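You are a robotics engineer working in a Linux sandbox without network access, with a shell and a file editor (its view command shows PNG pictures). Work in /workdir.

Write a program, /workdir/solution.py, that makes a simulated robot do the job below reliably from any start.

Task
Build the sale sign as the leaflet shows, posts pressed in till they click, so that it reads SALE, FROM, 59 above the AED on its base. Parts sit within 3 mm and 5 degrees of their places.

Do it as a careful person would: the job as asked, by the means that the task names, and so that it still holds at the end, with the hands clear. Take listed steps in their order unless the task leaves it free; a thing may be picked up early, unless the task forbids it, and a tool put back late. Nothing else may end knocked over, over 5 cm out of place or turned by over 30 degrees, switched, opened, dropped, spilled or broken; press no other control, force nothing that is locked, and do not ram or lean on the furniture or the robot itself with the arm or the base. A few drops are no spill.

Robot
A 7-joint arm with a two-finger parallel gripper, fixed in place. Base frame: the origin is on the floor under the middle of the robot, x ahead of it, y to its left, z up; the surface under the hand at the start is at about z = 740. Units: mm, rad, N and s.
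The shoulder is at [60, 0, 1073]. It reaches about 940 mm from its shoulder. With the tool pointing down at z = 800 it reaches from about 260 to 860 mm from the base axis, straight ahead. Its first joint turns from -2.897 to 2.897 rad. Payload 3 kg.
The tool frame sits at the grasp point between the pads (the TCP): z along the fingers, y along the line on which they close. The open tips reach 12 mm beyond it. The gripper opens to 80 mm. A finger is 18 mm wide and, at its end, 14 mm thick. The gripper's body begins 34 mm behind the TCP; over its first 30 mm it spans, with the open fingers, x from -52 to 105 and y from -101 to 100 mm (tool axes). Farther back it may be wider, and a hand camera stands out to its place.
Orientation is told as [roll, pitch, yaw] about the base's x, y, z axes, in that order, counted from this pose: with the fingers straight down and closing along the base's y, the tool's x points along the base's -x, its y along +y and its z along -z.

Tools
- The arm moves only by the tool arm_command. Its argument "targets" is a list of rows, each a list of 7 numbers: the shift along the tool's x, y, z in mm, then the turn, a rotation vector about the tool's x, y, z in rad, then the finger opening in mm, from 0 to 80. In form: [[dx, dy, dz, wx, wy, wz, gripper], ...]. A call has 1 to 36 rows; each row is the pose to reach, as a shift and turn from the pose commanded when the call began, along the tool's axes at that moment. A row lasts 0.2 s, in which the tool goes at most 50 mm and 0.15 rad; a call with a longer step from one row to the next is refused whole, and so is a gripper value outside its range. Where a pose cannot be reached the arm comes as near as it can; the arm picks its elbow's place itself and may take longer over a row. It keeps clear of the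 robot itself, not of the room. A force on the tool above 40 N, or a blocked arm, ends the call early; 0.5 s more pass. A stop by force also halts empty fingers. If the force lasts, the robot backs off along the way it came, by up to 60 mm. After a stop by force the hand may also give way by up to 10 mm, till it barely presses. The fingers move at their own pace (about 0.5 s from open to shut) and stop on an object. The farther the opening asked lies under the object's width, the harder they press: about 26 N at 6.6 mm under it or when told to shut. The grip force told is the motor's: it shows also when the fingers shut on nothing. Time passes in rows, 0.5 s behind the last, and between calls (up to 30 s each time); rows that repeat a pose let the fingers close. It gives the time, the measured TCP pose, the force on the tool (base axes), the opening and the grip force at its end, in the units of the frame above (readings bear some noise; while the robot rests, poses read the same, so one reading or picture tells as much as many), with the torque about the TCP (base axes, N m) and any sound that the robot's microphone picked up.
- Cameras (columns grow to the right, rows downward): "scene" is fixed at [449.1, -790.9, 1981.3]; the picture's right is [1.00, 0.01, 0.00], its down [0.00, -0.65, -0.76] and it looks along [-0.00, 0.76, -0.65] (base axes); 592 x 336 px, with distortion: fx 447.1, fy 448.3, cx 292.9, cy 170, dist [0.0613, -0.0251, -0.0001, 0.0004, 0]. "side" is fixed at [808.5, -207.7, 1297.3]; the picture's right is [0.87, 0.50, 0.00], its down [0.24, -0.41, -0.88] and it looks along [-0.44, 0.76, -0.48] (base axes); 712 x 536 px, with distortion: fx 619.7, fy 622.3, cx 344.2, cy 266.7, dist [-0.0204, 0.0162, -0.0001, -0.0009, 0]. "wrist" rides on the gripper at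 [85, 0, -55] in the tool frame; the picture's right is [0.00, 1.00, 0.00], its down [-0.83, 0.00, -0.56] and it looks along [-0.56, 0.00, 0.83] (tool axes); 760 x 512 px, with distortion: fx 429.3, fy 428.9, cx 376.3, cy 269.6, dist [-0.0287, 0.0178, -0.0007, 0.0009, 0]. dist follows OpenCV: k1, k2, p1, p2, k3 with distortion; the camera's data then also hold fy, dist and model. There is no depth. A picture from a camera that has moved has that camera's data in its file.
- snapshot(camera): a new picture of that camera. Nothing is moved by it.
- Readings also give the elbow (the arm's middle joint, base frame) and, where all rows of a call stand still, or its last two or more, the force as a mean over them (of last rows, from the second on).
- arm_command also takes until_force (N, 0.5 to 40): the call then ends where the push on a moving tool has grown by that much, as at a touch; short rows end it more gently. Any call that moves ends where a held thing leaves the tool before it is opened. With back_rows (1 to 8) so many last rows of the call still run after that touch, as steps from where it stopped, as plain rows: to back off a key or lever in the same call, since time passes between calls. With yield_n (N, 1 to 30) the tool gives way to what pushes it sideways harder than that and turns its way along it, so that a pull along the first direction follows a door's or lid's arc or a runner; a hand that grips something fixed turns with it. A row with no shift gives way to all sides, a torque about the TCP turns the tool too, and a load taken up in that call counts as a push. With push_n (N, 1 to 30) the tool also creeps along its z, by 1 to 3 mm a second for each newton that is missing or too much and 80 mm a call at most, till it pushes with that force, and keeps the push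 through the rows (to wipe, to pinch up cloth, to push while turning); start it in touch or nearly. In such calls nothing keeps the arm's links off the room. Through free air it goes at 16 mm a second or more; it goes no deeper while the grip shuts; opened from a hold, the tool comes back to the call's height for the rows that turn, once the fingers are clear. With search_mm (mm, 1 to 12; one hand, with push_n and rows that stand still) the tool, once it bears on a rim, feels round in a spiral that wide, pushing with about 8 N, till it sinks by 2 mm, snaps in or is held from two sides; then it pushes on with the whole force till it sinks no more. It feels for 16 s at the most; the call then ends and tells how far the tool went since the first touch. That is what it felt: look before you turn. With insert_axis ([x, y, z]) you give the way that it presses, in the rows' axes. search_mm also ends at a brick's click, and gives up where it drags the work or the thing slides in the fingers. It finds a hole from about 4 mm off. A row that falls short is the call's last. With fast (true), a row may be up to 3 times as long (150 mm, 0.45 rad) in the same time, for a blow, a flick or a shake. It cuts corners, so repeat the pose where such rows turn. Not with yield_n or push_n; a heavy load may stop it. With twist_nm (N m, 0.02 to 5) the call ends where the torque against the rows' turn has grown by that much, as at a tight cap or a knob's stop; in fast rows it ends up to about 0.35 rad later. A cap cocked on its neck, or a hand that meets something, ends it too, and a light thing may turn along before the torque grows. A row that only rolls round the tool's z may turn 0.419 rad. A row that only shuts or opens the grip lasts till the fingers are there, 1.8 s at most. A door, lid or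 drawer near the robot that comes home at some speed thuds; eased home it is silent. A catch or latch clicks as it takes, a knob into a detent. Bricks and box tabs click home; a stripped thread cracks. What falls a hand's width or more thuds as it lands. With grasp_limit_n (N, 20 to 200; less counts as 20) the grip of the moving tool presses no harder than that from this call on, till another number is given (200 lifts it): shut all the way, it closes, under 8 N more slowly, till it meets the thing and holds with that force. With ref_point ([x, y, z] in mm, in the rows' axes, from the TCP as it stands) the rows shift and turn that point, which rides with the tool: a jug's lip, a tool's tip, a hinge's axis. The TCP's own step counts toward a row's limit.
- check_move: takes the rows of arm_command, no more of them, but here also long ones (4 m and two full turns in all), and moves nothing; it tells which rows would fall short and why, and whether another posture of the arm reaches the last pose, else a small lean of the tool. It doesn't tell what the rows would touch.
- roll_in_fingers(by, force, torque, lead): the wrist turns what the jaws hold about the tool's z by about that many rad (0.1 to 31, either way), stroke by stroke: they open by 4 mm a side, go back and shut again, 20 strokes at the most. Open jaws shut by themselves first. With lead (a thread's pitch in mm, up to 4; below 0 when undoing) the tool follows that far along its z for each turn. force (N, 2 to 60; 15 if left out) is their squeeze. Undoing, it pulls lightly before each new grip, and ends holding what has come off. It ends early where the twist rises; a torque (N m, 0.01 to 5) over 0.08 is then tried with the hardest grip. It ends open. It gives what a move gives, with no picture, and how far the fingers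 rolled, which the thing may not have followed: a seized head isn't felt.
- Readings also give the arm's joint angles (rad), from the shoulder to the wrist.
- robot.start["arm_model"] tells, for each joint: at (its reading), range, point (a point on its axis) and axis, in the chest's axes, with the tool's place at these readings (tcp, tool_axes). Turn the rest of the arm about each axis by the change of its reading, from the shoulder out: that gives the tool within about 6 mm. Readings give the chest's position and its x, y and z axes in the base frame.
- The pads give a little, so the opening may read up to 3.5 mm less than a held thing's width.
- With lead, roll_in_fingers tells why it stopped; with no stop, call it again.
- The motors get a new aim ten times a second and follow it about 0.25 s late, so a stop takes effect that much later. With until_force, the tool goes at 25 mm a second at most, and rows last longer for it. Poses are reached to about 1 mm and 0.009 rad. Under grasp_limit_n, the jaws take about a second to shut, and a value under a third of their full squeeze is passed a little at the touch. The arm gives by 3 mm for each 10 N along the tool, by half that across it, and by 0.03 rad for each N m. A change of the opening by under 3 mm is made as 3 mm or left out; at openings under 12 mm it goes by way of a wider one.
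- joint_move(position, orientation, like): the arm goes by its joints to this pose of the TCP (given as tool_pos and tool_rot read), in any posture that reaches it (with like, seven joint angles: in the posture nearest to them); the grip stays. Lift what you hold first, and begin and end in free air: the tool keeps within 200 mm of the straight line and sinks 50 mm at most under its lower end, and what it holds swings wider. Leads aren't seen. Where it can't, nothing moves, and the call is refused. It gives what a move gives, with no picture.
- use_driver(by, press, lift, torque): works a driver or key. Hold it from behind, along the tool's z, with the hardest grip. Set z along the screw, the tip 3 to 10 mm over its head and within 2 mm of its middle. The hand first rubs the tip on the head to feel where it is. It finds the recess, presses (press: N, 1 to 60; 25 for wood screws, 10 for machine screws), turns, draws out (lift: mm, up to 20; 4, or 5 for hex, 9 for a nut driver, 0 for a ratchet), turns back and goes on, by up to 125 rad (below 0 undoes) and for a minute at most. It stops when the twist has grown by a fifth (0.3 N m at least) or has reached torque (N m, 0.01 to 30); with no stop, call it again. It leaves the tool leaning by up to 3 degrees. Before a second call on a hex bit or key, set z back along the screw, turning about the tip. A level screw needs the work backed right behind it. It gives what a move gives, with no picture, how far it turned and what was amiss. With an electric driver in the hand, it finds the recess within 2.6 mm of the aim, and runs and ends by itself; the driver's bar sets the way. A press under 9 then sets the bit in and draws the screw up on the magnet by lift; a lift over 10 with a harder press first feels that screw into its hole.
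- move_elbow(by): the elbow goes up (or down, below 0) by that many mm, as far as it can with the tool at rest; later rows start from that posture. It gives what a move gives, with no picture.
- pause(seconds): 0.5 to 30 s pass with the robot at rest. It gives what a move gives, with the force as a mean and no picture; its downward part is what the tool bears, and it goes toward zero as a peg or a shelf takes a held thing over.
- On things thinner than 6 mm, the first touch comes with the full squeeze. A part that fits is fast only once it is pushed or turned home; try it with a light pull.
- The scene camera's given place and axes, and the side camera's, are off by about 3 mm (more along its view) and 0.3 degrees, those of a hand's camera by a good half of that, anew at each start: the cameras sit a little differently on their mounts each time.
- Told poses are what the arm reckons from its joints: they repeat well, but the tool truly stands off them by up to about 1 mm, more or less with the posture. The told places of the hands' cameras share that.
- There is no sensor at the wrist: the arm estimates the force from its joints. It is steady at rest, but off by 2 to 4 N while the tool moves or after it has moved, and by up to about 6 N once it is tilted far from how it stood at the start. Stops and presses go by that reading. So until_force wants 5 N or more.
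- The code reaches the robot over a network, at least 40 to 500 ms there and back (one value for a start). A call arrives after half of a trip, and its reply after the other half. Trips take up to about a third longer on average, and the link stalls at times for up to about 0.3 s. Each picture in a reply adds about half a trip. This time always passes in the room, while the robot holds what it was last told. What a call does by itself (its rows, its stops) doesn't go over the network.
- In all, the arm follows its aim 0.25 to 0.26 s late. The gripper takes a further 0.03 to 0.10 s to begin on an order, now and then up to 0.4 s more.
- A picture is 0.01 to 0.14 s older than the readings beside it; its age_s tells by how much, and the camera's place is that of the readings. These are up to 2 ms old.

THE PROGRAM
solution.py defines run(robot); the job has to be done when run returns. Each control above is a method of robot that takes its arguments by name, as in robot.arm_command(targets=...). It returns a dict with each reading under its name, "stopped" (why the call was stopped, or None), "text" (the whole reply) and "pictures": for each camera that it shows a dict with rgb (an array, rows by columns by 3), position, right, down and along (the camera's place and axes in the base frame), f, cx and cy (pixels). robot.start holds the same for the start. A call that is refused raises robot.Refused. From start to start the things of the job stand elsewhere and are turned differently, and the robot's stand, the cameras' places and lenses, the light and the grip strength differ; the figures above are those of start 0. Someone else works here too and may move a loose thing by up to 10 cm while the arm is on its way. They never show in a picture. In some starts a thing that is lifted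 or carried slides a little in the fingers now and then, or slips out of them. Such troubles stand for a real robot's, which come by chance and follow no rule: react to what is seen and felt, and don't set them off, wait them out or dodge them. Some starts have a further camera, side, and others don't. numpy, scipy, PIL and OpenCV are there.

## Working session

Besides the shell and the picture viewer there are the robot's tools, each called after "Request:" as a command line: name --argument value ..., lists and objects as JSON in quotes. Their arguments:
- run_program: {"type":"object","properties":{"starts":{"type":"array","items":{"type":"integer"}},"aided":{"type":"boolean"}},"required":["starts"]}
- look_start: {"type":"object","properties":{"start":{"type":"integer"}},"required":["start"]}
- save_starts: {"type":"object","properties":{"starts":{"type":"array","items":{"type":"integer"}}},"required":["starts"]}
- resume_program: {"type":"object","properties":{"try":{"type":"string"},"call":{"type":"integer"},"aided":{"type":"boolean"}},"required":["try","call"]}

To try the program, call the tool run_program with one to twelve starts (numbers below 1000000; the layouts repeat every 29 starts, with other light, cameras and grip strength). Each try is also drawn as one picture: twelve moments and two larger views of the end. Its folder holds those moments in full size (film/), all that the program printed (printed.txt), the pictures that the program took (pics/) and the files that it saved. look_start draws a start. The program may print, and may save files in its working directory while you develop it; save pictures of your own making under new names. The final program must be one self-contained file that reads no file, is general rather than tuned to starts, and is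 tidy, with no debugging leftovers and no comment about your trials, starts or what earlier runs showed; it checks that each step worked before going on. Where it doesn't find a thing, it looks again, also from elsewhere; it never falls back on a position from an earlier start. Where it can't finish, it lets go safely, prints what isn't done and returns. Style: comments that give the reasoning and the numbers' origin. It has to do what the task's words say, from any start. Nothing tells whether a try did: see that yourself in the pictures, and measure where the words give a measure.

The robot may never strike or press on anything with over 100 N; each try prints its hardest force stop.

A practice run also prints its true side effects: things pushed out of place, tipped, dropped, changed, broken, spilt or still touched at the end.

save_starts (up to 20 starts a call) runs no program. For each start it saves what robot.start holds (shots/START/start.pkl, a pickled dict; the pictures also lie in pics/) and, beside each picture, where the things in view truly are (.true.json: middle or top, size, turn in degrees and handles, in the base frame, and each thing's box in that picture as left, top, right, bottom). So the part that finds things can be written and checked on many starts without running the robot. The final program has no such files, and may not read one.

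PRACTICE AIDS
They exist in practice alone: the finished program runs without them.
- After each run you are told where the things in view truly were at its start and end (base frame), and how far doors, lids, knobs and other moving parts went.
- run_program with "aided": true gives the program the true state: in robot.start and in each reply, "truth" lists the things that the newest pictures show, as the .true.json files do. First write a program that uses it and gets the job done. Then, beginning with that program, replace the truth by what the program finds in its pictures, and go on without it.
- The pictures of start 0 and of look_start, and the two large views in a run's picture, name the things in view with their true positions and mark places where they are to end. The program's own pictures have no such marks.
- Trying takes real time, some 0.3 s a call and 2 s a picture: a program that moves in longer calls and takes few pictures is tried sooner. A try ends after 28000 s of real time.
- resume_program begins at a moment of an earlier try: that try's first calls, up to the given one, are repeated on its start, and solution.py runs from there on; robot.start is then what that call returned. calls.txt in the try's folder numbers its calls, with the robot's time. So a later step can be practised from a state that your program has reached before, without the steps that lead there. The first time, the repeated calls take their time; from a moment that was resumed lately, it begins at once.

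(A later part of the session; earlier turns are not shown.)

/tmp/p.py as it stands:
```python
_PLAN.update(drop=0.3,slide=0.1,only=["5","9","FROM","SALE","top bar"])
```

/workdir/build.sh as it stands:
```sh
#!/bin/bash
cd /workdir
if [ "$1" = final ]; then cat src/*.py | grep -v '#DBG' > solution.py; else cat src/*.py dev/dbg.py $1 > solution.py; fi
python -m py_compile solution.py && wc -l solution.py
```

```bash
cd /workdir && cat src/60_steps.py | sed -n 134,400p; cat dev/dbg.py; cat dev/sum.sh; sed -n 288,302p src/80_job.py
```

```text
        """From 15 mm above the entry down to where the part is let go. Once it is in the hand, and
        sits a little otherwise than planned, the margins may be used up in part."""
        home, things = step.carrier.T @ place @ grip, self.scene.things(but=[step.part])
        top, opening = raised(home, step.entry + 15), step.opening(grip)
        if home[2, 2] > 0.1 or not self.kinematics.within_reach(top):
            return None
        slides = np.arange(0, step.slide + 1, 4.0)[::-1]
        free = np.minimum.accumulate(hand_room([raised(home, s) for s in slides], opening, things))
        if free[0] < -2.5 * lenient:
            return None
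        slide = slides[free >= min(free[0], 2)].min()
        stroke = self.stroke(top, raised(home, slide), opening, things, -2.5 * lenient)
        if stroke:
            stroke.cost += slide / 60
        return stroke

    def transfer(self, step, thorough=True):
        """The best way to do a step (unless thorough, the first), or None."""
        best = None
        for cost, grip in step.grips:
            if best and (cost > best.cost - 0.3 or not thorough):
                break
            descent = self.descent(step.part, grip, step.opening(grip))
            for place in step.places if descent else ():
                insertion = self.insertion(step, place, grip)
                if insertion and (not best or cost + descent.cost + insertion.cost < best.cost):
                    best = Transfer(cost + descent.cost + insertion.cost, step, grip, descent, place)
                    if not thorough:
                        break
        return best

    def vacant(self, step):
        """The step without the sockets that are taken."""
        taken = [t.local[:3, 3] for t in self.scene.contents(step.carrier) if t is not step.part]
        return dataclasses.replace(step, places=[p for p in step.places if all(norm(p[:3, 3] - spot) > 10 for spot in taken)])

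    # ---- bringing a fallen part back into play

    def rack_places(self, card, turns):
        """Where the card could stand in the rack, turned so in its own plane; its middle 15 mm inside the rack's ends."""
        others = self.scene.things(but=[card, self.scene.rack])
        places = [at(x, y, RACK_FLOOR + card.shape.size[2 if turn == 0 else 0] / 2, yaw)
                  @ twist([0, 0, 0, 0, turn, 0]) @ at(*-card.shape.middle)
                  for x in np.linspace(-108, 108, 11) for y in SLOTS for yaw in (0, np.pi) for turn in turns]
        return [place for place, free in zip(places, room(self.scene.rack.T @ places, card.shape.skin, others)) if free > 4]

    def table_places(self, part):
        """The roomiest spots to lay the part down, with the side up that is up now."""
        frame, half = part.lying()
        lie = at(z=-carry(inv(frame), part.shape.skin)[:, 2].min()) @ inv(frame)
        if part is self.scene.bar and half[2] > half[1]:
            # On its narrow side the bar cannot be rolled in a grip, as a finger would end up under it.
            # It is let go low down, rolled beyond the 36 degrees at which it tips over.
            lie = at(z=45) @ twist([0, 0, 0, 0.75, 0, 0]) @ inv(frame)
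        others = self.scene.things(but=[part])
        spots = carry(self.scene.room.T, grid(*[np.arange(130 - half, half - 130, 24) for half in TABLE_HALF], [10]))
        far = norm(spots[:, :2] - self.kinematics.shoulder[:2], axis=1)
        merit = distance(spots, others, 170) - 0.5 * np.maximum(abs(far - 550) - 90, 0)       # the arm is nimblest at middle reach
        places = []
        for _ in range(4):
            x, y, _ = spots[merit.argmax()]
            places += [at(x, y, 0, yaw) @ lie for yaw in np.arange(8) * np.pi / 4]
            merit[norm(spots[:, :2] - (x, y), axis=1) < 70] = -np.inf
        return [place for place, free in zip(places, room(TABLE_TOP.T @ places, part.shape.skin, others)) if free > 12]

    def stages(self, step):
        """The steps that a part may take from where it lies: the nearer to its goal, the earlier."""
        part, scene = step.part, self.scene
        anyhow = Step(part, TABLE_TOP, [], any_grips(part), gap=13)
        if part.read:
            yield step
        if part.shape in POSTS:
            yield dataclasses.replace(step, grips=anyhow.grips, gap=anyhow.gap)
            sockets = [at(x, 0, HOLDER_TOP, yaw) for x in (0, -HOLDER_X, HOLDER_X) for yaw in (0, np.pi)]
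            yield self.vacant(dataclasses.replace(anyhow, carrier=scene.holder, places=sockets, entry=TENON))
        for turns in ((0,), (-np.pi / 2, np.pi / 2)) if part.shape in CARDS else ():
            yield dataclasses.replace(anyhow, carrier=scene.rack, places=self.rack_places(part, turns), entry=RAIL_TOP - RACK_FLOOR)
        yield dataclasses.replace(table_step(part, any_grips(part, rough=True)), places=self.table_places(part))

    def detour(self, step):
        """The next transfer for a part that is not as it came. It is best if a further one will be possible after it."""
        part, fallback = step.part, None
        for number, stage in enumerate(self.stages(step)):
            if stage.carrier is TABLE_TOP and fallback:
                break
            for _ in range(6):
                transfer = self.transfer(stage, thorough=len(stage.places) < 8)
                if transfer is None:
                    break
                if stage.carrier is step.carrier:
                    return transfer
                with self.scene.supposing():
                    part.on, part.local = None, stage.carrier.T @ transfer.place
                    nearer = [step] * (not part.read) + list(itertools.islice(self.stages(step), number))
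                    if any(self.transfer(other, thorough=False) for other in nearer):
                        return transfer
                fallback = fallback or dataclasses.replace(transfer, hopeful=False)
                stage.places = [place for place in stage.places if norm(place - transfer.place) > 70 * (stage.carrier is self.scene.rack)]
        return fallback

    # ---- sliding things within reach

    def fetch_store(self, step):
        """A slide of the rack or the holder, after which a loose part could be stood in it: (thing, slide), or None."""
        store = self.scene.holder if step.part.shape in POSTS else self.scene.rack
        towards = np.arctan2(*(self.kinematics.shoulder - store.T[:3, 3])[1::-1])
        goals = [at(far * np.cos(towards + side), far * np.sin(towards + side)) @ store.T @ at(yaw=turn)
                 for far, side, turn in grid((50, 100, 150), (0, 0.6, -0.6), (0, 0.3, -0.3))]
        slide = self.shift(store, lambda: any(self.transfer(s, thorough=False) for s in self.stages(step) if s.carrier is store), goals)
        return slide and (store, slide)

    def possible(self, steps):
        """Whether these steps could be done in turn."""
        if not steps:
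            return True
        step = steps[0]
        for spot in {tuple(place[:3, 3]) for place in self.vacant(step).places}:
            places = [p for p in step.places if tuple(p[:3, 3]) == spot]
            if self.transfer(dataclasses.replace(step, places=places), thorough=False):
                with self.scene.supposing():
                    step.part.on, step.part.local = step.carrier, places[0]
                    if self.possible(steps[1:]):
                        return True
        return False

    def roomy(self, step, limit):
        """Whether a grip that costs less than the limit would do, with 10 mm of reach to spare: a slide is not exact."""
        farther = at(*10 * unit(step.part.T[:2, 3] - self.kinematics.shoulder[:2])) @ step.part.T
        grips = [(cost, grip) for cost, grip in step.grips if cost < limit and self.kinematics.within_reach(farther @ grip)]
        return self.transfer(dataclasses.replace(step, grips=grips), thorough=False) is not None

    def all_roomy(self, steps, after=()):
        """Whether these steps would be easy to do in turn, once those others are done."""
        with self.scene.supposing():
            for step in [*after, *steps]:
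                if step in steps and not self.roomy(self.vacant(step), 2.4 if step.part is self.scene.bar else 0.7):
                    return False
                step.part.on, step.part.local = step.carrier, self.vacant(step).places[0]
        return True

    def placeable(self, steps, spare=0):
        """Whether each part could be put in with a plain grip, wherever it comes from, with so much reach to spare."""
        base = self.scene.base
        with self.scene.supposing():
            base.T = at(*spare * unit(base.T[:2, 3] - self.kinematics.shoulder[:2])) @ base.T
            for step in map(self.vacant, steps):
                if not any(self.insertion(step, place, grip) for place in step.places for cost, grip in step.grips if cost < 0.7):
                    return False
                step.part.on, step.part.local = base, step.places[0]
        return True

    def graspable(self, part):
        """Whether the part would be easy to take, once it had come down flat on the table."""
        with self.scene.supposing():
            part.T = part.flat()
            step = Step(part, TABLE_TOP, [], any_grips(part), gap=25)
            return (room([part.T], part.shape.skin, self.scene.things(but=[part]))[0] > 8
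                    and any(self.descent(part, grip, step.opening(grip)) for _, grip in step.grips if (part.T @ grip)[2, 2] < -0.95))

    def touches(self, part):
        """Where the shut fingertips could press on a part, to draw it along: near its middle and with room, if possible."""
        frame, half = part.lying()
        face, tips, touches = part.T @ frame @ at(z=half[2]), skin(finger_boxes(0)[::2], 30), []
        for x, y, yaw, lean in grid((0, -0.35, 0.35, -0.7, 0.7), (0, -0.6, 0.6) if half[1] > 15 else [0],
                                    np.arange(12) * np.pi / 6, (0.1, -0.25, 0.3, 0.5, 0.7, 0.9)):
            T = hand_pose(*carry(face, half * (x, y, 0)), yaw, lean) @ at(9 * np.sign(lean), 0, -12)
            touches.append((np.hypot(x, y) + abs(lean), raised(T, -carry(inv(face) @ T, tips)[:, 2].min() / face[2, 2])))
        others = self.scene.things(but=[part])
        free = [room([T], HAND, others + [TABLE_TOP])[0] if self.kinematics.within_reach(T) else 0 for _, T in touches]
        return by_cost((cost - spare / 20, inv(part.T) @ T) for (cost, T), spare in zip(touches, free) if spare > 4)

    def handles(self, thing):
        """Where a thing can be taken hold of to slide it: (grip, opening); with no opening, it is pressed from above."""
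        def grips(xs, y, height, opening):
            return [(hand_pose(x, y, height, flip), opening) for x in xs for flip in (0, np.pi)]

        scene = self.scene
        if thing is scene.rack:     # by its front rails, the hand's body just above the strips
            return grips((10, -35, 55), SLOTS[0], RAIL_TOP + 7, 38)
        if thing is scene.base:
            return grips((0, -41, 41), 0, BASE_TOP - 4, 60)
        if thing is scene.holder:
            return grips((0, -30, -60, 30, 60), 0, HOLDER_TOP - 3, 58)
        level = thing is scene.bar and thing.T[2, 2] > 0.999
        return (grips((0, -40, 40, -75, 75), 0, 15, 44) if level else []) + [(grip, 0) for _, grip in self.touches(thing)]

    def slide(self, thing, descent, opening, goal):
        """Whether the hand can take the thing from that descent to the goal, and rise there."""
        others = self.scene.things(but=[thing] + self.scene.contents(thing))
        poses = [T @ inv(thing.T) @ descent.end for T in line(thing.T, goal)]
        poses.append(raised(poses[-1], 30))
        return (hand_room(poses, opening, others).min() >= 0
                and self.kinematics.follow(line(descent.top, descent.end, 40) + poses, others, descent.posture) is not None)

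    def shift(self, thing, good, goals=None):
        """The least slide of a thing after which good() holds: (descent, opening, goal), or None."""
        scene, shoulder = self.scene, self.kinematics.shoulder[:2]
        fallen = thing in scene.parts
        if goals is None:
            turns, step = ([0] if fallen else np.arange(-2, 3) * 0.3, 18) if fallen or thing is scene.bar else (np.arange(-2, 3) * 0.2, 14)
            changes = grid(np.arange(-12, 13) * step, np.arange(-12, 13) * step, turns)
            changes = changes[np.argsort(norm(changes * (1, 1, 160), axis=1))][1:]
            middle = carry(thing.T, thing.shape.middle)[:2]
            goals = [at(*middle + (x, y), 0, yaw) @ at(*-middle) @ thing.T for x, y, yaw in changes
                     if np.hypot(x, y) <= 12 * step and norm(middle + (x, y) - shoulder) < max(norm(middle - shoulder) + 1, 650)]
        moving = [thing] + scene.contents(thing)
        points = np.vstack([carry(inv(thing.T) @ t.T, t.shape.skin[::3]) for t in moving])
        others, handles = scene.things(but=moving), None
        need = min(0 if fallen else 10, room([thing.T], points, others)[0] - 1) - 3 * fallen       # a fallen part may brush along things
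        for goal in goals:
            if room([goal], points, others)[0] < need or room(line(thing.T, goal, 10), points, others).min() < need:
                continue
            with scene.supposing():
                thing.T = goal
                if not good():
                    continue
            if handles is None:
                descents = ((self.descent(thing, grip, opening, 0 if opening else 3), opening) for grip, opening in self.handles(thing))
                handles = list(itertools.islice((handle for handle in descents if handle[0]), 24))
            if not handles:
                break
            for descent, opening in handles:
                if self.slide(thing, descent, opening, goal):
                    return descent, opening, goal
        return None

    def viewpoint(self, point, bearings, slants, distances, opening, load):
        """A free pose from which the camera looks at the point; the earlier of each choice is preferred."""
        things = self.scene.things(but=[load])
        for (i, bearing), (j, slant), (k, far) in sorted(
                itertools.product(*map(enumerate, (bearings, slants, distances))), key=lambda c: sum(n for n, _ in c)):
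            T = hand_pose(0, 0, 0, bearing, CAMERA_SLANT - slant)
            T[:3, 3] = point - carry(T @ CAMERA, [0, -0.1 * far, far])      # a little above the fingers in the picture
            clear = load is None or room([T @ load.T], load.shape.skin, things + [TABLE_TOP])[0] > 20
            if clear and self.open_to(T) and hand_room([T], opening, things)[0] > 20:
                found = self.kinematics.follow([T], things)
                if found and found[0] < 2:
                    return T, found[1][0]
        return None


import pickle as _pk, time as _time
np.set_printoptions(precision=2, suppress=True, linewidth=200)
_LOG=[]; _KEPT=[]; _STATE={'t':0,'truth':None}
def _fmt(a):
    if isinstance(a,(float,np.floating)): return '%.2f'%a
    if isinstance(a,np.ndarray): return '['+' '.join('%.1f'%x if abs(x)>=10 else '%.2f'%x for x in a.ravel())+']'
    if isinstance(a,(list,tuple)): return '('+' '.join(_fmt(x) for x in a)+')'
    return str(a)
def log(*a): _LOG.append('%5.0f #%d '%(_STATE['t'],len(_KEPT)-1)+' '.join(_fmt(x) for x in a))
def odd(r):
    _STATE['t']=r['time_s']
    extra=[l for l in r['text'].split('\n') if l.split(':')[0] not in ('time_s','tool_pos','tool_rot','contact_force','torque','opening','finger_force','joint angles','elbow','chest position','chest axes','mean force','stops so far') and not l.startswith('joints allow') and 'changed by as much' not in l and l.strip()]
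    if extra: log('  !!',extra)
    leg=_STATE.pop('leg',None)
    if leg and r['stopped']: log('  LEG',leg[0],leg[1],np.array(r['joint angles']))
def _picture(self):
    r=self.robot.snapshot(camera='wrist'); _STATE['truth']=r.get('truth'); return r['pictures']['wrist']
Arm.picture=_picture
def keep(job,view):
    p=dict(view.lens); p['rgb']=cv2.imencode('.png',p['rgb'])[1]
    S=job.scene; every=[S.base,S.holder,S.rack,S.bar]+S.parts
    _KEPT.append(dict(pic=p,opening=view.opening,mount=view.mount,q=job.arm.q,T=job.arm.T,truth=_STATE['truth'],t=_STATE['t'],prints=[t.print for t in every] if any(t.lost for t in every) else None,room=S.room.local,flags=[(t.lost,t.read) for t in every],leaflet=S.leaflet and (S.leaflet.shape.boxes,S.leaflet.T),
        state=[(t.name,None if t.on is None else every.index(t.on),t.local,t.held) for t in every]))
def compare(job):
    T=_STATE['truth']
    if not T: return
    for t in (T if isinstance(T,list) else T['things']):
        for n,th in (('sign base',job.scene.base),('post holder',job.scene.holder),('card rack',job.scene.rack),('black top bar',job.scene.bar)):
            if t['name']==n and not th.held and th.local is not None: log('truth',n,th.T[:2,3]-t['centre'][:2],np.degrees(wrap(yaw_of(th.T)-np.radians(t['yaw']))))
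def finish():
    import resource; log('rss',resource.getrusage(resource.RUSAGE_SELF).ru_maxrss//1000)
    open('log.txt','w').write('\n'.join(_LOG)+'\n'); _pk.dump(_KEPT,open('kept.pkl','wb'))
_NAMES={'first long post':'long post','second long post':'long post','short post':'short post','5':'five','9':'nine','FROM':'red word','SALE':'white word','top bar':'top bar'}
def true_of(part):
    T=[t for t in (_STATE['truth'] or []) if _NAMES.get(part.name,'?') in t['name']]
    if part.local is not None: T=sorted(T,key=lambda t:norm(t['centre']-carry(part.T,part.shape.middle)))[:1]
    return [(np.array(t['centre']),t['tilt']) for t in T]
_PLAN={'drop':0.0,'slide':0.0,'only':None}; _HAD=set()
def mishap(job,when,way=None):
    part,arm=job.load,job.arm
    if part is None or (part.name,when) in _HAD: return
    _HAD.add((part.name,when))
    if _PLAN['only'] and part.name not in _PLAN['only']: return
    rng=np.random.default_rng(int(abs(job.scene.base.T[0,3])*1000)+len(_HAD))
    if when=='lift' and rng.random()<_PLAN['slide']:
        s=rng.uniform(5,14 if part.shape in CARDS else 11 if part.shape is BAR else 23); th=rng.normal()*0.02
        arm.jaws(arm.opening+5); arm.move(raised(arm.aim,s)@twist([0,0,0,0,th,0])); arm.jaws(0); log('FORCED SLIDE',s,th*1e3)
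    if when=='carry' and rng.random()<_PLAN['drop']:
        f=rng.uniform(0.15,0.9); K=job.kinematics; q=way[0]+f*(way[1]-way[0]); T=K.forward(q)[0]; arm.jump(T,q)
        d=unit(K.forward(q+0.05*(way[1]-way[0]))[0][:3,3]-T[:3,3])*rng.uniform(3,12); d=inv(T)[:3,:3]@d
        rows=[[*(d*(i+1)).tolist(),0,0,0,0 if i<1 else arm.opening+8] for i in range(4)]
        arm.aim=arm.aim@twist(rows[-1][:6]); arm.note(arm.robot.arm_command(targets=rows)); arm.grip=1.; arm.jaws(0); log('FORCED DROP',f,arm.T[:3,3]); job.went(True)
#!/bin/bash
# key lines of the logs of a run
for d in /workdir/runs/$(printf %03d $1)_start${2:-*}; do echo "--- $(basename $d)"; grep -E "FORCED|TROUBLE|GIVEUP|SLIPPED| lies | slide |rss|opening|found again| plan (table|card|post)" $d/log.txt | cut -c1-${3:-130}; done
            return self.make_room(scene.base, lambda: planner.placeable(steps, 8), [scene.bar])
        good = functools.partial(planner.all_roomy, steps[-1:], steps[:-1])
        plan = not good() and planner.shift(scene.bar, good)
        return self.slide(scene.bar, plan) if plan else True

    def tidy(self):
        """The rack and the holder go back if they had to be slid far."""
        for thing in (self.scene.rack, self.scene.holder):
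            home = self.homes.get(thing)
            if home is not None and thing.off(home) > 42:
                goals = [between(home, thing.T, share) for share in np.arange(0, 35, 5) / thing.off(home)]
                plan = self.planner.shift(thing, lambda: True, goals[::-1][2:] + goals[::-1][:2])
                if plan is None:
                    raise GiveUp(f"the {thing.name} cannot be slid back")
                return self.slide(thing, plan)
```

```bash
cd /workdir && ./build.sh /tmp/p.py && cat src/40_scene.py
```

```text
2229 solution.py
# ----------------------------------------------------------------------------
# What is where
# ----------------------------------------------------------------------------

ON_TABLE = (5, 5, 0, 0, 0, 0.05)        # spreads for a thing that stands flat


def on_table_top(x, y):
    """Farther in is the robot's own stand; farther out, nothing could be fetched."""
    return (np.hypot(x, y) > 300) & (np.hypot(x, y) < 1080)


class Scene:
    """The things of the job, as last seen."""

    def __init__(self):
        self.base = Thing("base", BASE, None)
        self.holder = Thing("post holder", HOLDER, None)
        self.rack = Thing("card rack", RACK, None)
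        self.bar = Thing("top bar", BAR, None)
        self.posts = [Thing(name, shape, at(x, 0, HOLDER_TOP), self.holder) for name, shape, x in (
            ("first long post", LONG_POST, 0), ("short post", SHORT_POST, -HOLDER_X), ("second long post", LONG_POST, HOLDER_X))]
        self.numbers = [Thing("number card", NUMBER, at(x, SLOTS[2], RACK_FLOOR), self.rack) for x in (-85, 0, 85)]
        self.strips = [Thing(name, shape, at(10, y, RACK_FLOOR), self.rack)
                       for name, shape, y in (("FROM", FROM, SLOTS[0]), ("SALE", SALE, SLOTS[1]))]
        self.parts = self.posts + self.numbers + self.strips
        self.leaflet = None
        self.room = Thing("room", ROOM, None)

    def things(self, but=()):
        """All that has been found."""
        every = [self.base, self.holder, self.rack, self.bar, self.leaflet, self.room] + self.parts
        return [t for t in every if t and t not in but and (t.on or t).local is not None]

    def fixtures(self):
        """Those that stand on the table by themselves."""
        return [t for t in (self.base, self.holder, self.rack, self.bar) if t.local is not None and not (t.on or t.held)]

    def contents(self, thing):
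        return [t for t in self.things() if t.on is thing]

    @contextlib.contextmanager
    def supposing(self):
        """Things may be moved about in thought; afterwards all are back."""
        kept = [(thing, thing.on, thing.local, thing.held) for thing in self.things()]
        try:
            yield
        finally:
            for thing, *state in kept:
                thing.on, thing.local, thing.held = state

    def refine(self, views, thing, reach, step):
        """Fits a thing that stands on the table; gives the share of its edges that were met."""
        things, turn_step = self.things(), step / thing.shape.high[0]
        changes = flat_changes(reach, step, (reach // step + 1) // 2 * turn_step, turn_step)
        search_edges(views, thing, changes, things, cost=0.002 * norm(changes[:, :2], axis=1), blur=0.6 + 0.3 * step)
        # What is pressed into the base shows its place too; in holder and rack the parts have play.
        group = [thing] + [t for t in self.posts if t.on is thing is self.base]
        share, count = fit_edges(views, group, ON_TABLE, things)
        return share if count > 30 else 0.0

    def review(self, views, but):
        """What falls may knock other things a little aside."""
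        for thing in self.fixtures():
            before = thing.T
            if thing is not but and self.refine(views, thing, 12, 2) < 0.45:
                thing.T = before

    def refine_part(self, views, part):
        """Fits a part that is about to be taken; gives the share of its edges that were met."""
        things = self.things()
        if part.on is self.holder:
            spread = (0.5, 0.5, 0.5, 0.01, 0.01, 0.02)
        elif part.on is self.rack:      # a card may lean, and stand anywhere along its slot
            lean = np.arange(-0.15, 0.151, 0.5 / part.shape.high[2])
            search_edges(views, part, grid([0], (-1, -0.5, 0, 0.5, 1), [0], lean, [0], [0]), things)
            fit_edges(views, [part], (0, 0.7, 0, 0.02, 0, 0.01), things)
            along = grid(np.arange(-6, 6.1, 0.25), [0], [0], [0], [0], [0])
            search_edges(views, part, along, things, cost=0.01 * abs(along[:, 0]))
            spread = (1, 0.7, 0.3, 0.02, 0, 0.01)
        else:       # one picture does not tell heights well, so only where it lies on the table is fitted
            frame = part.lying()[0]
            changes = flat_changes(3, 0.5, 0.02, 0.005)
            search_edges(views, part, frame @ twist(changes) @ inv(frame), things, cost=0.01 * norm(changes, axis=1))
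            upright = abs(frame[:3, 2]).round()
            spread = np.r_[1 - upright, 0.01 * upright]
        return fit_edges(views, [part], spread, things, (4, 3, 2))[0]

    def refine_held(self, view, part):
        """Fits the part in the hand. Between the pads it can only have sunk or swung, so that is searched for.

        Only a post is also fitted across the pads: the camera sees a card edge on, and the bar is too dark.
        """
        start, spread, found = part.T, (0.7, 0, 0.5, 0, 0.006, 0), []
        if part.shape in POSTS:
            spread = (0.7, 0.7, 0.5, 0.012, 0.006, 0.01)
            fit_edges([view], [part], spread, [part], (6, 4, 3, 2))
            part.T = twist(untwist(part.T @ inv(start)) * (0, 1, 0, 1, 0, 1)) @ start
        square, lever = part.T, norm(part.corners(), axis=1).max()
        sinks, swings = grid(np.arange(-3, 28, 0.4), np.arange(-0.3, 0.3, 0.5 / lever)).T
        changes = np.c_[np.outer(sinks, unit(-view.hand[2, :3] * (1, 0, 1))), np.outer(swings, (0, 1, 0))]
        for slipped in (False, True):
            part.T = square
            if slipped:
                search_edges([view], part, changes, [part], cost=0.003 * np.hypot(sinks, swings * lever))
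            share, _ = fit_edges([view], [part], spread, [part], (3, 2, 2) if slipped else (4, 3, 2, 2))
            found.append((share - 0.1 * slipped, share, part.T))
        log("held", [f[1] for f in found], untwist(found[1][2] @ inv(start))[[0, 2, 4]] * (1, 1, 1e3))  #DBG
        _, share, part.T = max(found, key=lambda f: f[0])
        return share

    def seated(self, view, part):
        """Whether a part is seen at its place in the sign; a card by its print, if that faces the camera.

        A slanted view tells heights to about 3 mm, but a part that is caught on its way down is off by much more.
        """
        things, place = self.things(), part.T
        with self.supposing():
            if part.shape in CARDS and carry(inv(place), view.told[:3, 3])[1] < -100:
                matches = []
                for height in range(-4, 17, 2):
                    part.T = raised(place, height)
                    matches.append((print_match([view], part, things), height))
                log("seated", part.name, max(matches))  #DBG
                return max(matches)[0] > 0.6 and max(matches)[1] < 5
            middle = at(*part.shape.middle)
            changes = grid([0], [0], np.arange(-2, 14.1, 0.5), [0], np.arange(-7, 7.1, 0.5) / part.shape.size.max(), [0])
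            search_edges([view], part, middle @ twist(changes) @ inv(middle), things,
                         cost=0.01 * (abs(changes[:, 2]) + 100 * abs(changes[:, 4])))
            share, _ = fit_edges([view], [part], (0.7, 0.2, 1, 0.003, 0.005, 0.003), things)
            log("seated", part.name, share, part.off(place))  #DBG
            return share > 0.3 and part.off(place) < 5.5

    def lay_flat(self, views, part):
        """A part that seems to lie flat on the table does so exactly."""
        if part.off(part.flat()) < 3.5:
            part.T = part.flat()
            self.refine_part(views, part)

    def orient(self, views, card):
        """Tells the card's front and top from its print. Where none shows, the side that was seen is its back."""
        things, matches = self.things(), []
        poses = card.T @ half_turns(card.shape)
        for card.T in poses:
            matches.append(print_match(views, card, things))
        card.read = max(matches) > 0.5
        log("orient", matches)  #DBG
        if card.read:
            card.T = poses[np.argmax(matches)]
        else:
            eye = np.mean([view.told[:3, 3] for view in views], 0)
            card.T = max(poses, key=lambda T: np.sign(carry(inv(T), eye)[1]) + T[2, 2] / 2)

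    def seat(self, part):
        """Notes if a loose part stands upright in the holder or the rack."""
        carrier = self.holder if part.shape in POSTS else self.rack
        T = part.T
        local = inv(carrier.T) @ T
        if part.shape in POSTS:
            inside = min(norm(local[:3, 3] - (x, 0, HOLDER_TOP)) for x in (-HOLDER_X, 0, HOLDER_X)) < 4
        else:
            inside = abs(local[0, 3]) < RACK.high[0] and min(norm(local[1:3, 3] - (y, RACK_FLOOR)) for y in SLOTS) < 4
        if inside and local[2, 2] > 0.98 and part is not self.bar:
            part.on, part.local = carrier, local

    def locate(self, views, thing, allowed=on_table_top):
        """Looks for a thing by its colour and size, then by its edges. Tells whether it is found."""
        before, contents = thing.local, [t for t in self.parts if t.on is thing]
        plan = colour_map(views, "black" if thing in (self.base, self.bar) else "wood", 11, self.things(but=[thing] + contents))
        best = (0.0, before)
        for score, T in find_patches(plan, *thing.shape.high[:2], allowed):
            if before is not None:      # it may have been moved, but will not have been turned round
                turns = [np.pi * (abs(yaw_of(inv(before) @ T)) > np.pi / 2)]
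            else:
                turns = (0, np.pi) if contents else (0,)
            ways = []
            for turn in turns:
                thing.T = T @ at(yaw=turn)
                share = self.refine(views, thing, 16, 2)
                with self.supposing():
                    standing = [fit_edges(views, [t], (2, 2, 0, 0, 0, 0), self.things())[0] for t in contents[:5]]
                ways.append((share + np.mean(standing or [0]), share, thing.T))
            _, share, T = max(ways, key=lambda way: way[0])
            best = max(best, (score * share, T), key=lambda b: b[0])
        thing.local = best[1] if best[0] > 0.3 else before
        log("locate", thing.name, best[0])  #DBG
        return best[0] > 0.3

    def face_base(self, views):
        """Turns the base's frame so that the red label with the AED is on its -y side. Tells whether that was seen."""
        label = grid(np.linspace(-70, 40, 23), [-20.2], [19, 23, 27])
        seen = []
        for _ in range(2):
            seen.append(colour_share(views, self.base, label, "red", self.things()))
            self.base.T = self.base.T @ at(yaw=np.pi)
        log("label", seen)  #DBG
        if seen[1][0] > seen[0][0]:
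            self.base.T = self.base.T @ at(yaw=np.pi)
        return max(seen)[0] > 0.3 and min(seen)[0] < 0.15

    def read_numbers(self, views):
        """Names the cards by the two upper side strokes: 5 has the left one, 3 the right one, 9 both."""
        names = {(True, False): "5", (False, True): "3", (True, True): "9"}
        for card in self.numbers:
            fit_edges(views, [card], (3, 0.5, 0, 0.02, 0, 0), self.things())
            strokes = []
            for side in (-1, 1):
                rows = [colour_share(views, card, grid(side * np.linspace(6, 26, 21), [-1.6], [z]), "red", self.things())
                        for z in (60, 63, 66)]
                strokes.append(min(1 - red if count else 0 for red, count in rows))
            log("digit", strokes, card.local[:3, 3])  #DBG
            card.name = names.get(tuple(bool(stroke > 0.15) for stroke in strokes), "unread card")
        for card in self.strips:
            self.refine_part(views, card)
        for card in self.numbers + self.strips:
            card.print = print_of(views, card, self.things())
        log("prints", [(np.isfinite(c.print).mean(), np.nanstd(c.print)) for c in self.numbers + self.strips])  #DBG
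        return {"5", "9"} <= {card.name for card in self.numbers} and all(np.isfinite(c.print).mean() > 0.3 for c in self.strips)
```

Request:
run_program --starts '[21,18,13,3,7,10,16,26]' --aided true

```text
start 21: the program ran to its end; ended at 1559 s after 838 calls; force stops 0; side effects: none; picture: runs/025_start21/film.png
truly, at the start (base frame, mm): sign base middle [523.0, 538.0, 757.0], turned -117.0 degrees; number nine card middle [356.0, 841.0, 798.0], turned -60.0 degrees; number five card middle [442.0, 695.0, 798.0], turned -60.0 degrees; red word strip middle [297.0, 696.0, 768.0], turned -60.0 degrees; white word strip middle [348.0, 727.0, 773.0], turned -60.0 degrees; black top bar middle [517.0, 233.0, 748.0], turned 176.0 degrees; long post middle [683.0, 333.0, 862.0], turned -54.0 degrees; short post middle [648.0, 382.0, 809.0], turned -54.0 degrees; long post middle [719.0, 285.0, 862.0], turned -54.0 degrees
truly, at the end (base frame, mm): sign base middle [523.0, 538.0, 757.0], turned -117.0 degrees; number nine card middle [504.0, 501.0, 824.0], turned -117.0 degrees; number five card middle [542.0, 574.0, 824.0], turned -117.0 degrees; red word strip middle [523.0, 538.0, 894.0], turned -117.0 degrees; white word strip middle [523.0, 537.0, 939.0], turned -117.0 degrees; black top bar middle [523.0, 537.0, 974.0], turned 63.0 degrees; long post middle [485.0, 465.0, 868.0], turned 62.0 degrees; short post middle [523.0, 538.0, 814.0], turned -117.0 degrees; long post middle [560.0, 610.0, 868.0], turned 62.0 degrees; number three card middle [387.0, 754.0, 798.0], turned -61.0 degrees; card rack middle [333.0, 723.0, 751.0], turned -61.0 degrees
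The 5 has shifted in the fingers, so it is set down and taken anew.
The 9 has shifted in the fingers, so it is set down and taken anew.
Trying again: the 9 slipped out of the fingers.
The FROM has shifted in the fingers, so it is set down and taken anew.
Trying again: the SALE slipped out of the fingers.
Trying again: the top bar slipped out of the fingers.
The sign is built.

start 18: the program ran to its end; ended at 914 s after 558 calls; force stops 0; side effects: none; picture: runs/025_start18/film.png
truly, at the start (base frame, mm): sign base middle [714.0, -7.0, 757.0], turned -55.0 degrees; number nine card middle [711.0, 403.0, 798.0], turned -87.0 degrees; number five card middle [719.0, 233.0, 798.0], turned -87.0 degrees; red word strip middle [590.0, 302.0, 768.0], turned -87.0 degrees; white word strip middle [650.0, 305.0, 773.0], turned -87.0 degrees; black top bar middle [520.0, -224.0, 748.0], turned -134.0 degrees; long post middle [804.0, -268.0, 862.0], turned -86.0 degrees; short post middle [799.0, -208.0, 809.0], turned -86.0 degrees; long post middle [808.0, -328.0, 862.0], turned -86.0 degrees; card rack middle [652.0, 315.0, 751.0], turned -87.0 degrees; number three card middle [715.0, 318.0, 798.0], turned -87.0 degrees
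truly, at the end (base frame, mm): sign base middle [714.0, -7.0, 757.0], turned -55.0 degrees; number nine card middle [737.0, -40.0, 824.0], turned -55.0 degrees; number five card middle [690.0, 27.0, 824.0], turned -55.0 degrees; red word strip middle [714.0, -7.0, 894.0], turned -55.0 degrees; white word strip middle [714.0, -7.0, 939.0], turned -55.0 degrees; black top bar middle [713.0, -7.0, 974.0], turned 125.0 degrees; long post middle [667.0, 60.0, 868.0], turned 125.0 degrees; short post middle [714.0, -7.0, 814.0], turned 125.0 degrees; long post middle [760.0, -74.0, 868.0], turned 125.0 degrees; post holder middle [804.0, -268.0, 754.0], turned -86.0 degrees
Trying again: the 5 slipped out of the fingers.
Trying again: the SALE slipped out of the fingers.
solution.py:1913: UserWarning: Gimbal lock detected. Setting third angle to zero since it is not possible to uniquely determine all angles.
  self.travel(transfer.descent.top, transfer.descent.posture)
Trying again: the top bar slipped out of the fingers.
The sign is built.

start 13: the program ran to its end; ended at 295 s after 186 calls; force stops 0; side effects: none; picture: runs/025_start13/film.png
truly, at the start (base frame, mm): sign base middle [449.0, 393.0, 757.0], turned -55.0 degrees; number nine card middle [386.0, 804.0, 798.0], turned -68.0 degrees; number five card middle [449.0, 646.0, 798.0], turned -68.0 degrees; red word strip middle [305.0, 670.0, 768.0], turned -68.0 degrees; white word strip middle [361.0, 692.0, 773.0], turned -68.0 degrees; black top bar middle [732.0, 519.0, 748.0], turned 119.0 degrees; long post middle [646.0, 428.0, 862.0], turned -63.0 degrees; short post middle [619.0, 481.0, 809.0], turned -63.0 degrees; long post middle [673.0, 374.0, 862.0],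 turned -63.0 degrees; number three card middle [417.0, 725.0, 798.0], turned -68.0 degrees; card rack middle [359.0, 702.0, 751.0], turned -68.0 degrees; post holder middle [646.0, 428.0, 754.0], turned -63.0 degrees
truly, at the end (base frame, mm): sign base middle [449.0, 393.0, 757.0], turned -55.0 degrees; number nine card middle [386.0, 804.0, 798.0], turned -68.0 degrees; number five card middle [429.0, 459.0, 803.0], turned -58.0 degrees; red word strip middle [305.0, 670.0, 768.0], turned -68.0 degrees; white word strip middle [361.0, 692.0, 773.0], turned -68.0 degrees; black top bar middle [732.0, 519.0, 748.0], turned 119.0 degrees; long post middle [496.0, 326.0, 868.0], turned -55.0 degrees; short post middle [449.0, 393.0, 814.0], turned -55.0 degrees; long post middle [402.0, 459.0, 868.0], turned 125.0 degrees; number three card middle [417.0, 725.0, 798.0], turned -68.0 degrees; post holder middle [646.0, 428.0, 754.0], turned -63.0 degrees
The second long post has shifted in the fingers, so it is set down and taken anew.
Trying again: the 5 slipped out of the fingers.
Cannot go on: cannot find the 5.
Not in place: 5, 9, FROM, SALE, top bar.

start 3: the program ran to its end; ended at 1109 s after 722 calls; force stops 0; side effects: none; picture: runs/025_start3/film.png
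truly, at the start (base frame, mm): sign base middle [508.0, 559.0, 757.0], turned 42.0 degrees; number nine card middle [281.0, 832.0, 798.0], turned -40.0 degrees; number five card middle [411.0, 723.0, 798.0], turned -40.0 degrees; red word strip middle [274.0, 675.0, 768.0], turned -40.0 degrees; white word strip middle [312.0, 721.0, 773.0], turned -40.0 degrees; black top bar middle [527.0, 333.0, 748.0], turned -30.0 degrees; long post middle [693.0, 424.0, 862.0], turned -52.0 degrees; short post middle [656.0, 471.0, 809.0], turned -52.0 degrees; long post middle [730.0, 377.0, 862.0], turned -52.0 degrees
truly, at the end (base frame, mm): sign base middle [495.0, 548.0, 757.0], turned 42.0 degrees; number nine card middle [281.0, 832.0, 798.0], turned -40.0 degrees; number five card middle [429.0, 708.0, 783.0], turned -140.0 degrees; red word strip middle [274.0, 675.0, 768.0], turned -40.0 degrees; white word strip middle [312.0, 721.0, 773.0], turned -40.0 degrees; black top bar middle [527.0, 333.0, 748.0], turned -30.0 degrees; long post middle [435.0, 493.0, 868.0], turned 42.0 degrees; short post middle [495.0, 548.0, 814.0], turned -138.0 degrees; long post middle [556.0, 603.0, 868.0], turned 42.0 degrees; number three card middle [346.0, 778.0, 798.0], turned -40.0 degrees; card rack middle [306.0, 730.0, 751.0], turned -40.0 degrees; sale sign leaflet middle [657.0, 745.0, 873.0], turned -47.0 degrees; sign kit carton middle [382.0, 1117.0, 780.0], turned -49.0 degrees
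Trying again: the 5 slipped out of the fingers.
Cannot go on: the 5 slipped out of the fingers.
Not in place: 5, 9, FROM, SALE, top bar.

start 7: the program ran to its end; ended at 360 s after 165 calls; force stops 0; side effects: none; picture: runs/025_start7/film.png
truly, at the start (base frame, mm): sign base middle [436.0, 387.0, 757.0], turned -127.0 degrees; number nine card middle [276.0, 711.0, 798.0], turned -20.0 degrees; number five card middle [436.0, 653.0, 798.0], turned -20.0 degrees; red word strip middle [322.0, 561.0, 768.0], turned -20.0 degrees; white word strip middle [343.0, 618.0, 773.0], turned -20.0 degrees; black top bar middle [676.0, 261.0, 748.0], turned -49.0 degrees; long post middle [749.0, 346.0, 862.0], turned -21.0 degrees; short post middle [693.0, 367.0, 809.0], turned -21.0 degrees; long post middle [805.0, 324.0, 862.0], turned -21.0 degrees; number three card middle [356.0, 682.0, 798.0], turned -20.0 degrees; card rack middle [334.0, 624.0, 751.0], turned -20.0 degrees
truly, at the end (base frame, mm): sign base middle [436.0, 388.0, 757.0], turned -127.0 degrees; number nine card middle [276.0, 711.0, 798.0], turned -20.0 degrees; number five card middle [436.0, 653.0, 798.0], turned -20.0 degrees; red word strip middle [322.0, 561.0, 768.0], turned -20.0 degrees; white word strip middle [343.0, 618.0, 773.0], turned -20.0 degrees; black top bar middle [676.0, 261.0, 748.0], turned -49.0 degrees; long post middle [486.0, 452.0, 868.0], turned -128.0 degrees; short post middle [436.0, 388.0, 814.0], turned 52.0 degrees; long post middle [478.0, 259.0, 751.0], turned 153.0 degrees; post holder middle [749.0, 346.0, 754.0], turned -21.0 degrees; sale sign leaflet middle [857.0, 538.0, 873.0], turned -43.0 degrees
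Trying again: the second long post slipped out of the fingers.
Cannot go on: the second long post cannot be brought within reach.
Not in place: second long post, 5, 9, FROM, SALE, top bar.

start 10: the program ran to its end; ended at 1508 s after 790 calls; force stops 0; side effects: none; picture: runs/025_start10/film.png
truly, at the start (base frame, mm): sign base middle [393.0, 443.0, 757.0], turned -145.0 degrees; number nine card middle [279.0, 773.0, 798.0], turned -61.0 degrees; number five card middle [362.0, 625.0, 798.0], turned -61.0 degrees; red word strip middle [216.0, 629.0, 768.0], turned -61.0 degrees; white word strip middle [269.0, 659.0, 773.0], turned -61.0 degrees; black top bar middle [524.0, 278.0, 748.0], turned 118.0 degrees; long post middle [662.0, 402.0, 862.0], turned -40.0 degrees; short post middle [616.0, 441.0, 809.0], turned -40.0 degrees; long post middle [708.0, 364.0, 862.0], turned -40.0 degrees
truly, at the end (base frame, mm): sign base middle [393.0, 442.0, 757.0], turned -145.0 degrees; number nine card middle [359.0, 419.0, 824.0], turned -145.0 degrees; number five card middle [426.0, 466.0, 824.0], turned -145.0 degrees; red word strip middle [393.0, 442.0, 894.0], turned -145.0 degrees; white word strip middle [392.0, 443.0, 939.0], turned -145.0 degrees; black top bar middle [512.0, 332.0, 751.0], turned -171.0 degrees; long post middle [460.0, 489.0, 868.0], turned -145.0 degrees; short post middle [393.0, 442.0, 814.0], turned 35.0 degrees; long post middle [326.0, 396.0, 868.0], turned -145.0 degrees; post holder middle [662.0, 402.0, 754.0], turned -40.0 degrees; sale sign leaflet middle [780.0, 557.0, 873.0], turned -36.0 degrees
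The 9 has shifted in the fingers, so it is set down and taken anew.
The FROM has shifted in the fingers, so it is set down and taken anew.
The SALE has shifted in the fingers, so it is set down and taken anew.
Trying again: the top bar slipped out of the fingers.
Trying again: the top bar is not where it was.
Trying again: the fingers missed the top bar.
Trying again: the top bar is not where it was.
Trying again: the fingers missed the top bar.
Trying again: the top bar is not where it was.
Trying again: the fingers missed the top bar.
Trying again: the top bar slipped out of the fingers.
Trying again: the top bar is not where it was.
Trying again: the fingers missed the top bar.
Trying again: the top bar is not where it was.
Cannot go on: the top bar is not where it was.
Not in place: top bar.

start 16: the program ran to its end; ended at 1067 s after 567 calls; force stops 0; side effects: none; picture: runs/025_start16/film.png
truly, at the start (base frame, mm): sign base middle [422.0, 580.0, 757.0], turned 45.0 degrees; number nine card middle [121.0, 864.0, 798.0], turned -60.0 degrees; number five card middle [205.0, 716.0, 798.0], turned -60.0 degrees; red word strip middle [59.0, 719.0, 768.0], turned -60.0 degrees; white word strip middle [111.0, 749.0, 773.0], turned -60.0 degrees; black top bar middle [489.0, 383.0, 748.0], turned 20.0 degrees; long post middle [633.0, 518.0, 862.0], turned -25.0 degrees; short post middle [579.0, 544.0, 809.0], turned -25.0 degrees; long post middle [687.0, 493.0, 862.0], turned -25.0 degrees; number three card middle [163.0, 790.0, 798.0], turned -60.0 degrees; card rack middle [108.0, 759.0, 751.0], turned -60.0 degrees
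truly, at the end (base frame, mm): sign base middle [422.0, 580.0, 757.0], turned 45.0 degrees; number nine card middle [452.0, 609.0, 824.0], turned 45.0 degrees; number five card middle [394.0, 552.0, 824.0], turned 45.0 degrees; red word strip middle [423.0, 580.0, 894.0], turned 44.0 degrees; white word strip middle [423.0, 580.0, 939.0], turned 44.0 degrees; black top bar middle [423.0, 580.0, 974.0], turned -135.0 degrees; long post middle [364.0, 523.0, 868.0], turned -135.0 degrees; short post middle [422.0, 580.0, 814.0], turned -135.0 degrees; long post middle [481.0, 637.0, 868.0], turned 45.0 degrees; post holder middle [633.0, 518.0, 754.0], turned -25.0 degrees; sale sign leaflet middle [717.0, 733.0, 873.0], turned -36.0 degrees
Trying again: the 5 slipped out of the fingers.
The SALE has shifted in the fingers, so it is set down and taken anew.
Trying again: the SALE slipped out of the fingers.
The sign is built.

start 26: the program ran to its end; ended at 1286 s after 652 calls; force stops 0; side effects: none; picture: runs/025_start26/film.png
truly, at the start (base frame, mm): sign base middle [404.0, 596.0, 757.0], turned -135.0 degrees; number nine card middle [165.0, 764.0, 798.0], turned -72.0 degrees; number five card middle [218.0, 602.0, 798.0], turned -72.0 degrees; red word strip middle [76.0, 634.0, 768.0], turned -72.0 degrees; white word strip middle [133.0, 653.0, 773.0], turned -72.0 degrees; black top bar middle [397.0, 247.0, 748.0], turned -73.0 degrees; long post middle [636.0, 348.0, 862.0], turned -59.0 degrees; short post middle [605.0, 399.0, 809.0], turned -59.0 degrees; long post middle [667.0, 297.0, 862.0], turned -59.0 degrees; post holder middle [636.0, 348.0, 754.0], turned -59.0 degrees; number three card middle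 [192.0, 683.0, 798.0], turned -72.0 degrees
truly, at the end (base frame, mm): sign base middle [404.0, 596.0, 757.0], turned -135.0 degrees; number nine card middle [375.0, 567.0, 824.0], turned -135.0 degrees; number five card middle [434.0, 625.0, 824.0], turned -135.0 degrees; red word strip middle [404.0, 595.0, 894.0], turned -135.0 degrees; white word strip middle [404.0, 596.0, 939.0], turned -135.0 degrees; black top bar middle [405.0, 596.0, 974.0], turned 45.0 degrees; long post middle [346.0, 538.0, 868.0], turned -136.0 degrees; short post middle [404.0, 596.0, 814.0], turned -135.0 degrees; long post middle [462.0, 653.0, 868.0], turned -135.0 degrees; number three card middle [191.0, 683.0, 798.0], turned -72.0 degrees; card rack middle [131.0, 663.0, 751.0], turned -72.0 degrees; sale sign leaflet middle [648.0, 719.0, 873.0], turned -50.0 degrees
Trying again: the first long post slipped out of the fingers.
The SALE has shifted in the fingers, so it is set down and taken anew.
Trying again: the top bar is not where it was.
Trying again: the top bar slipped out of the fingers.
The sign is built.
```

```bash
cd /workdir/dev && ./sum.sh 25 13; ./sum.sh 25 3; ./sum.sh 25 7; ./sum.sh 25 10; grep -h LEG ../runs/025_*/log.txt
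```

```text
--- 025_start13
  140 #25 SLIPPED
  200 #36 FORCED DROP 0.81 [435.5 455.6 1137.4]
  200 #36 TROUBLE the 5 slipped out of the fingers
  285 #53 GIVEUP cannot find the 5
  294 #54 rss 306
--- 025_start3
   56 #10 slide base [-14.0 -14.0 0.00] 60 [0.00 0.00 -1.00]
   72 #12 found again base [0.81 2.21 0.00]
  206 #36 TROUBLE the 5 slipped out of the fingers
  240 #42 lies None True [-0.93 -0.01 0.36] [494.4 646.4 790.6]
  240 #42 plan card rack 0.88 [-30.6 0.00 30.5] [0.92 0.00 -0.39] [58.0 62.5 43.0] [-0.30 0.25 -0.92]
  310 #57 lies None True [-1.00 0.00 -0.00] [428.6 709.0 782.1]
  310 #57 plan card rack 1.07 [-30.6 0.00 30.5] [0.92 0.00 -0.39] [58.0 62.5 43.0] [-0.30 0.25 -0.92]
  375 #71 lies None True [-1.00 -0.00 -0.00] [428.1 709.0 782.5]
  375 #71 plan card rack 1.05 [-30.6 0.00 30.5] [0.92 0.00 -0.39] [58.0 62.5 43.0] [-0.30 0.25 -0.92]
  444 #86 lies None True [-1.00 -0.00 -0.00] [427.7 709.2 782.7]
  444 #86 plan card rack 1.05 [-30.6 0.00 30.5] [0.92 0.00 -0.39] [58.0 62.5 43.0] [-0.30 0.25 -0.92]
  513 #100 lies None True [-1.00 0.00 -0.00] [428.3 709.1 782.6]
  513 #100 plan card rack 1.05 [-30.6 0.00 30.5] [0.92 0.00 -0.39] [58.0 62.5 43.0] [-0.30 0.25 -0.92]
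  582 #114 lies None True [-1.00 0.08 -0.00] [426.6 706.7 783.0]
  582 #114 plan card rack 0.96 [-20.0 0.00 69.5] [1.00 0.00 0.00] [58.0 62.5 43.0] [0.00 -0.00 -1.00]
  654 #129 lies None True [-1.00 -0.00 -0.00] [427.6 708.1 782.5]
  654 #129 plan card rack 0.94 [-30.6 0.00 30.5] [0.92 0.00 -0.39] [58.0 62.5 43.0] [-0.30 0.25 -0.92]
  724 #143 lies None True [-1.00 0.00 -0.00] [427.9 707.9 782.8]
  724 #143 plan card rack 0.94 [-30.6 0.00 30.5] [0.92 0.00 -0.39] [58.0 62.5 43.0] [-0.30 0.25 -0.92]
  793 #157 lies None True [-1.00 -0.00 -0.01] [427.9 708.1 782.4]
  793 #157 plan card rack 0.98 [-30.6 0.00 30.5] [0.92 0.00 -0.39] [58.0 62.5 43.0] [-0.30 0.25 -0.92]
  863 #171 lies None True [-1.00 -0.00 -0.00] [427.6 708.7 782.5]
  863 #171 plan card rack 0.96 [-30.6 0.00 30.5] [0.92 0.00 -0.39] [58.0 62.5 43.0] [-0.30 0.25 -0.92]
  931 #185 lies None True [-1.00 -0.00 -0.00] [428.1 708.6 782.4]
  931 #185 plan card rack 0.99 [-30.6 0.00 30.5] [0.92 0.00 -0.39] [58.0 62.5 43.0] [-0.30 0.25 -0.92]
  997 #199 lies None True [-1.00 -0.00 -0.00] [428.3 708.0 782.4]
  997 #199 plan card rack 0.96 [-30.6 0.00 30.5] [0.92 0.00 -0.39] [58.0 62.5 43.0] [-0.30 0.25 -0.92]
 1066 #214 lies None True [-1.00 0.00 -0.00] [428.2 708.1 782.5]
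 1066 #214 plan card rack 0.94 [-30.6 0.00 30.5] [0.92 0.00 -0.39] [58.0 62.5 43.0] [-0.30 0.25 -0.92]
 1087 #218 GIVEUP the 5 slipped out of the fingers
 1109 #223 rss 357
--- 025_start7
  195 #29 TROUBLE the second long post slipped out of the fingers
  337 #46 lies None True [0.02 -0.34 -0.94] [818.8 352.8 859.0]
  337 #46 GIVEUP the second long post cannot be brought within reach
  360 #47 rss 299
--- 025_start10
  237 #36 SLIPPED
  304 #48 FORCED SLIDE 5.42 21.84
  307 #49 SLIPPED
  363 #58 FORCED SLIDE 9.29 -9.03
  365 #59 SLIPPED
  430 #68 TROUBLE the top bar slipped out of the fingers
  463 #74 lies None True [0.00 0.00 1.00] [523.5 274.2 748.0]
  482 #77 FORCED DROP 0.57 [522.4 382.0 1003.4]
  482 #77 TROUBLE the top bar slipped out of the fingers
  520 #83 lies None True [0.01 -0.05 1.00] [505.1 366.9 752.1]
  540 #84 TROUBLE the top bar is not where it was
  579 #90 lies None True [-0.02 0.03 1.00] [505.2 366.7 752.4]
  602 #92 opening 15.60
  603 #92 TROUBLE the fingers missed the top bar
  639 #98 lies None True [-0.01 0.03 1.00] [505.3 365.4 752.8]
  658 #99 TROUBLE the top bar is not where it was
  693 #105 lies None True [-0.01 0.06 1.00] [504.7 367.8 752.5]
  713 #106 TROUBLE the top bar is not where it was
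  749 #112 lies None True [-0.01 0.08 1.00] [504.8 367.8 752.0]
  771 #114 opening 15.50
  772 #114 TROUBLE the fingers missed the top bar
  808 #120 lies None True [-0.01 0.10 1.00] [504.3 369.2 752.4]
  832 #122 opening 15.50
  834 #122 TROUBLE the fingers missed the top bar
  869 #128 lies None True [-0.01 0.10 0.99] [504.1 369.6 752.5]
  893 #130 opening 15.60
  894 #130 TROUBLE the fingers missed the top bar
  928 #136 lies None True [-0.00 0.11 0.99] [503.7 370.9 752.5]
  952 #138 opening 15.50
  953 #138 TROUBLE the fingers missed the top bar
  990 #144 lies None True [-0.02 0.01 1.00] [504.0 369.7 752.1]
 1009 #145 TROUBLE the top bar is not where it was
 1046 #151 lies None True [0.02 -0.01 1.00] [504.0 369.7 751.8]
 1068 #153 opening 15.50
 1069 #153 TROUBLE the fingers missed the top bar
 1142 #167 lies None True [0.00 1.00 0.00] [503.6 370.7 751.0]
 1142 #167 plan table 1.30 [0.00 4.00 8.00] [0.00 -1.00 0.00] [477.1 235.7 50.5] [0.00 0.68 -0.73]
 1171 #169 TROUBLE the top bar slipped out of the fingers
 1203 #175 lies None True [0.01 0.07 1.00] [511.8 334.9 752.3]
 1213 #176 TROUBLE the top bar is not where it was
 1244 #182 lies None True [0.02 0.02 1.00] [511.2 337.0 752.5]
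 1254 #183 TROUBLE the top bar is not where it was
 1285 #189 lies None True [0.00 0.08 1.00] [511.7 334.7 752.8]
 1294 #190 TROUBLE the top bar is not where it was
 1326 #196 lies None True [0.00 0.09 1.00] [511.7 334.8 753.0]
 1339 #198 opening 15.60
 1340 #198 TROUBLE the fingers missed the top bar
 1372 #204 lies None True [0.00 0.09 1.00] [511.8 333.7 753.0]
 1386 #206 opening 15.60
 1387 #206 TROUBLE the fingers missed the top bar
 1419 #212 lies None True [0.00 0.06 1.00] [512.2 328.6 752.8]
 1429 #213 TROUBLE the top bar is not where it was
 1498 #227 lies None True [0.00 1.00 0.00] [511.6 331.0 751.0]
 1498 #227 GIVEUP the top bar is not where it was
 1508 #228 rss 379
  193 #29   LEG [0.60 0.35 0.01 1.53 -0.07 1.29 -1.22] [0.76 -0.18 0.02 2.21 -0.02 1.26 -0.12] [0.65 0.16 0.02 1.78 -0.06 1.27 -0.82]
```

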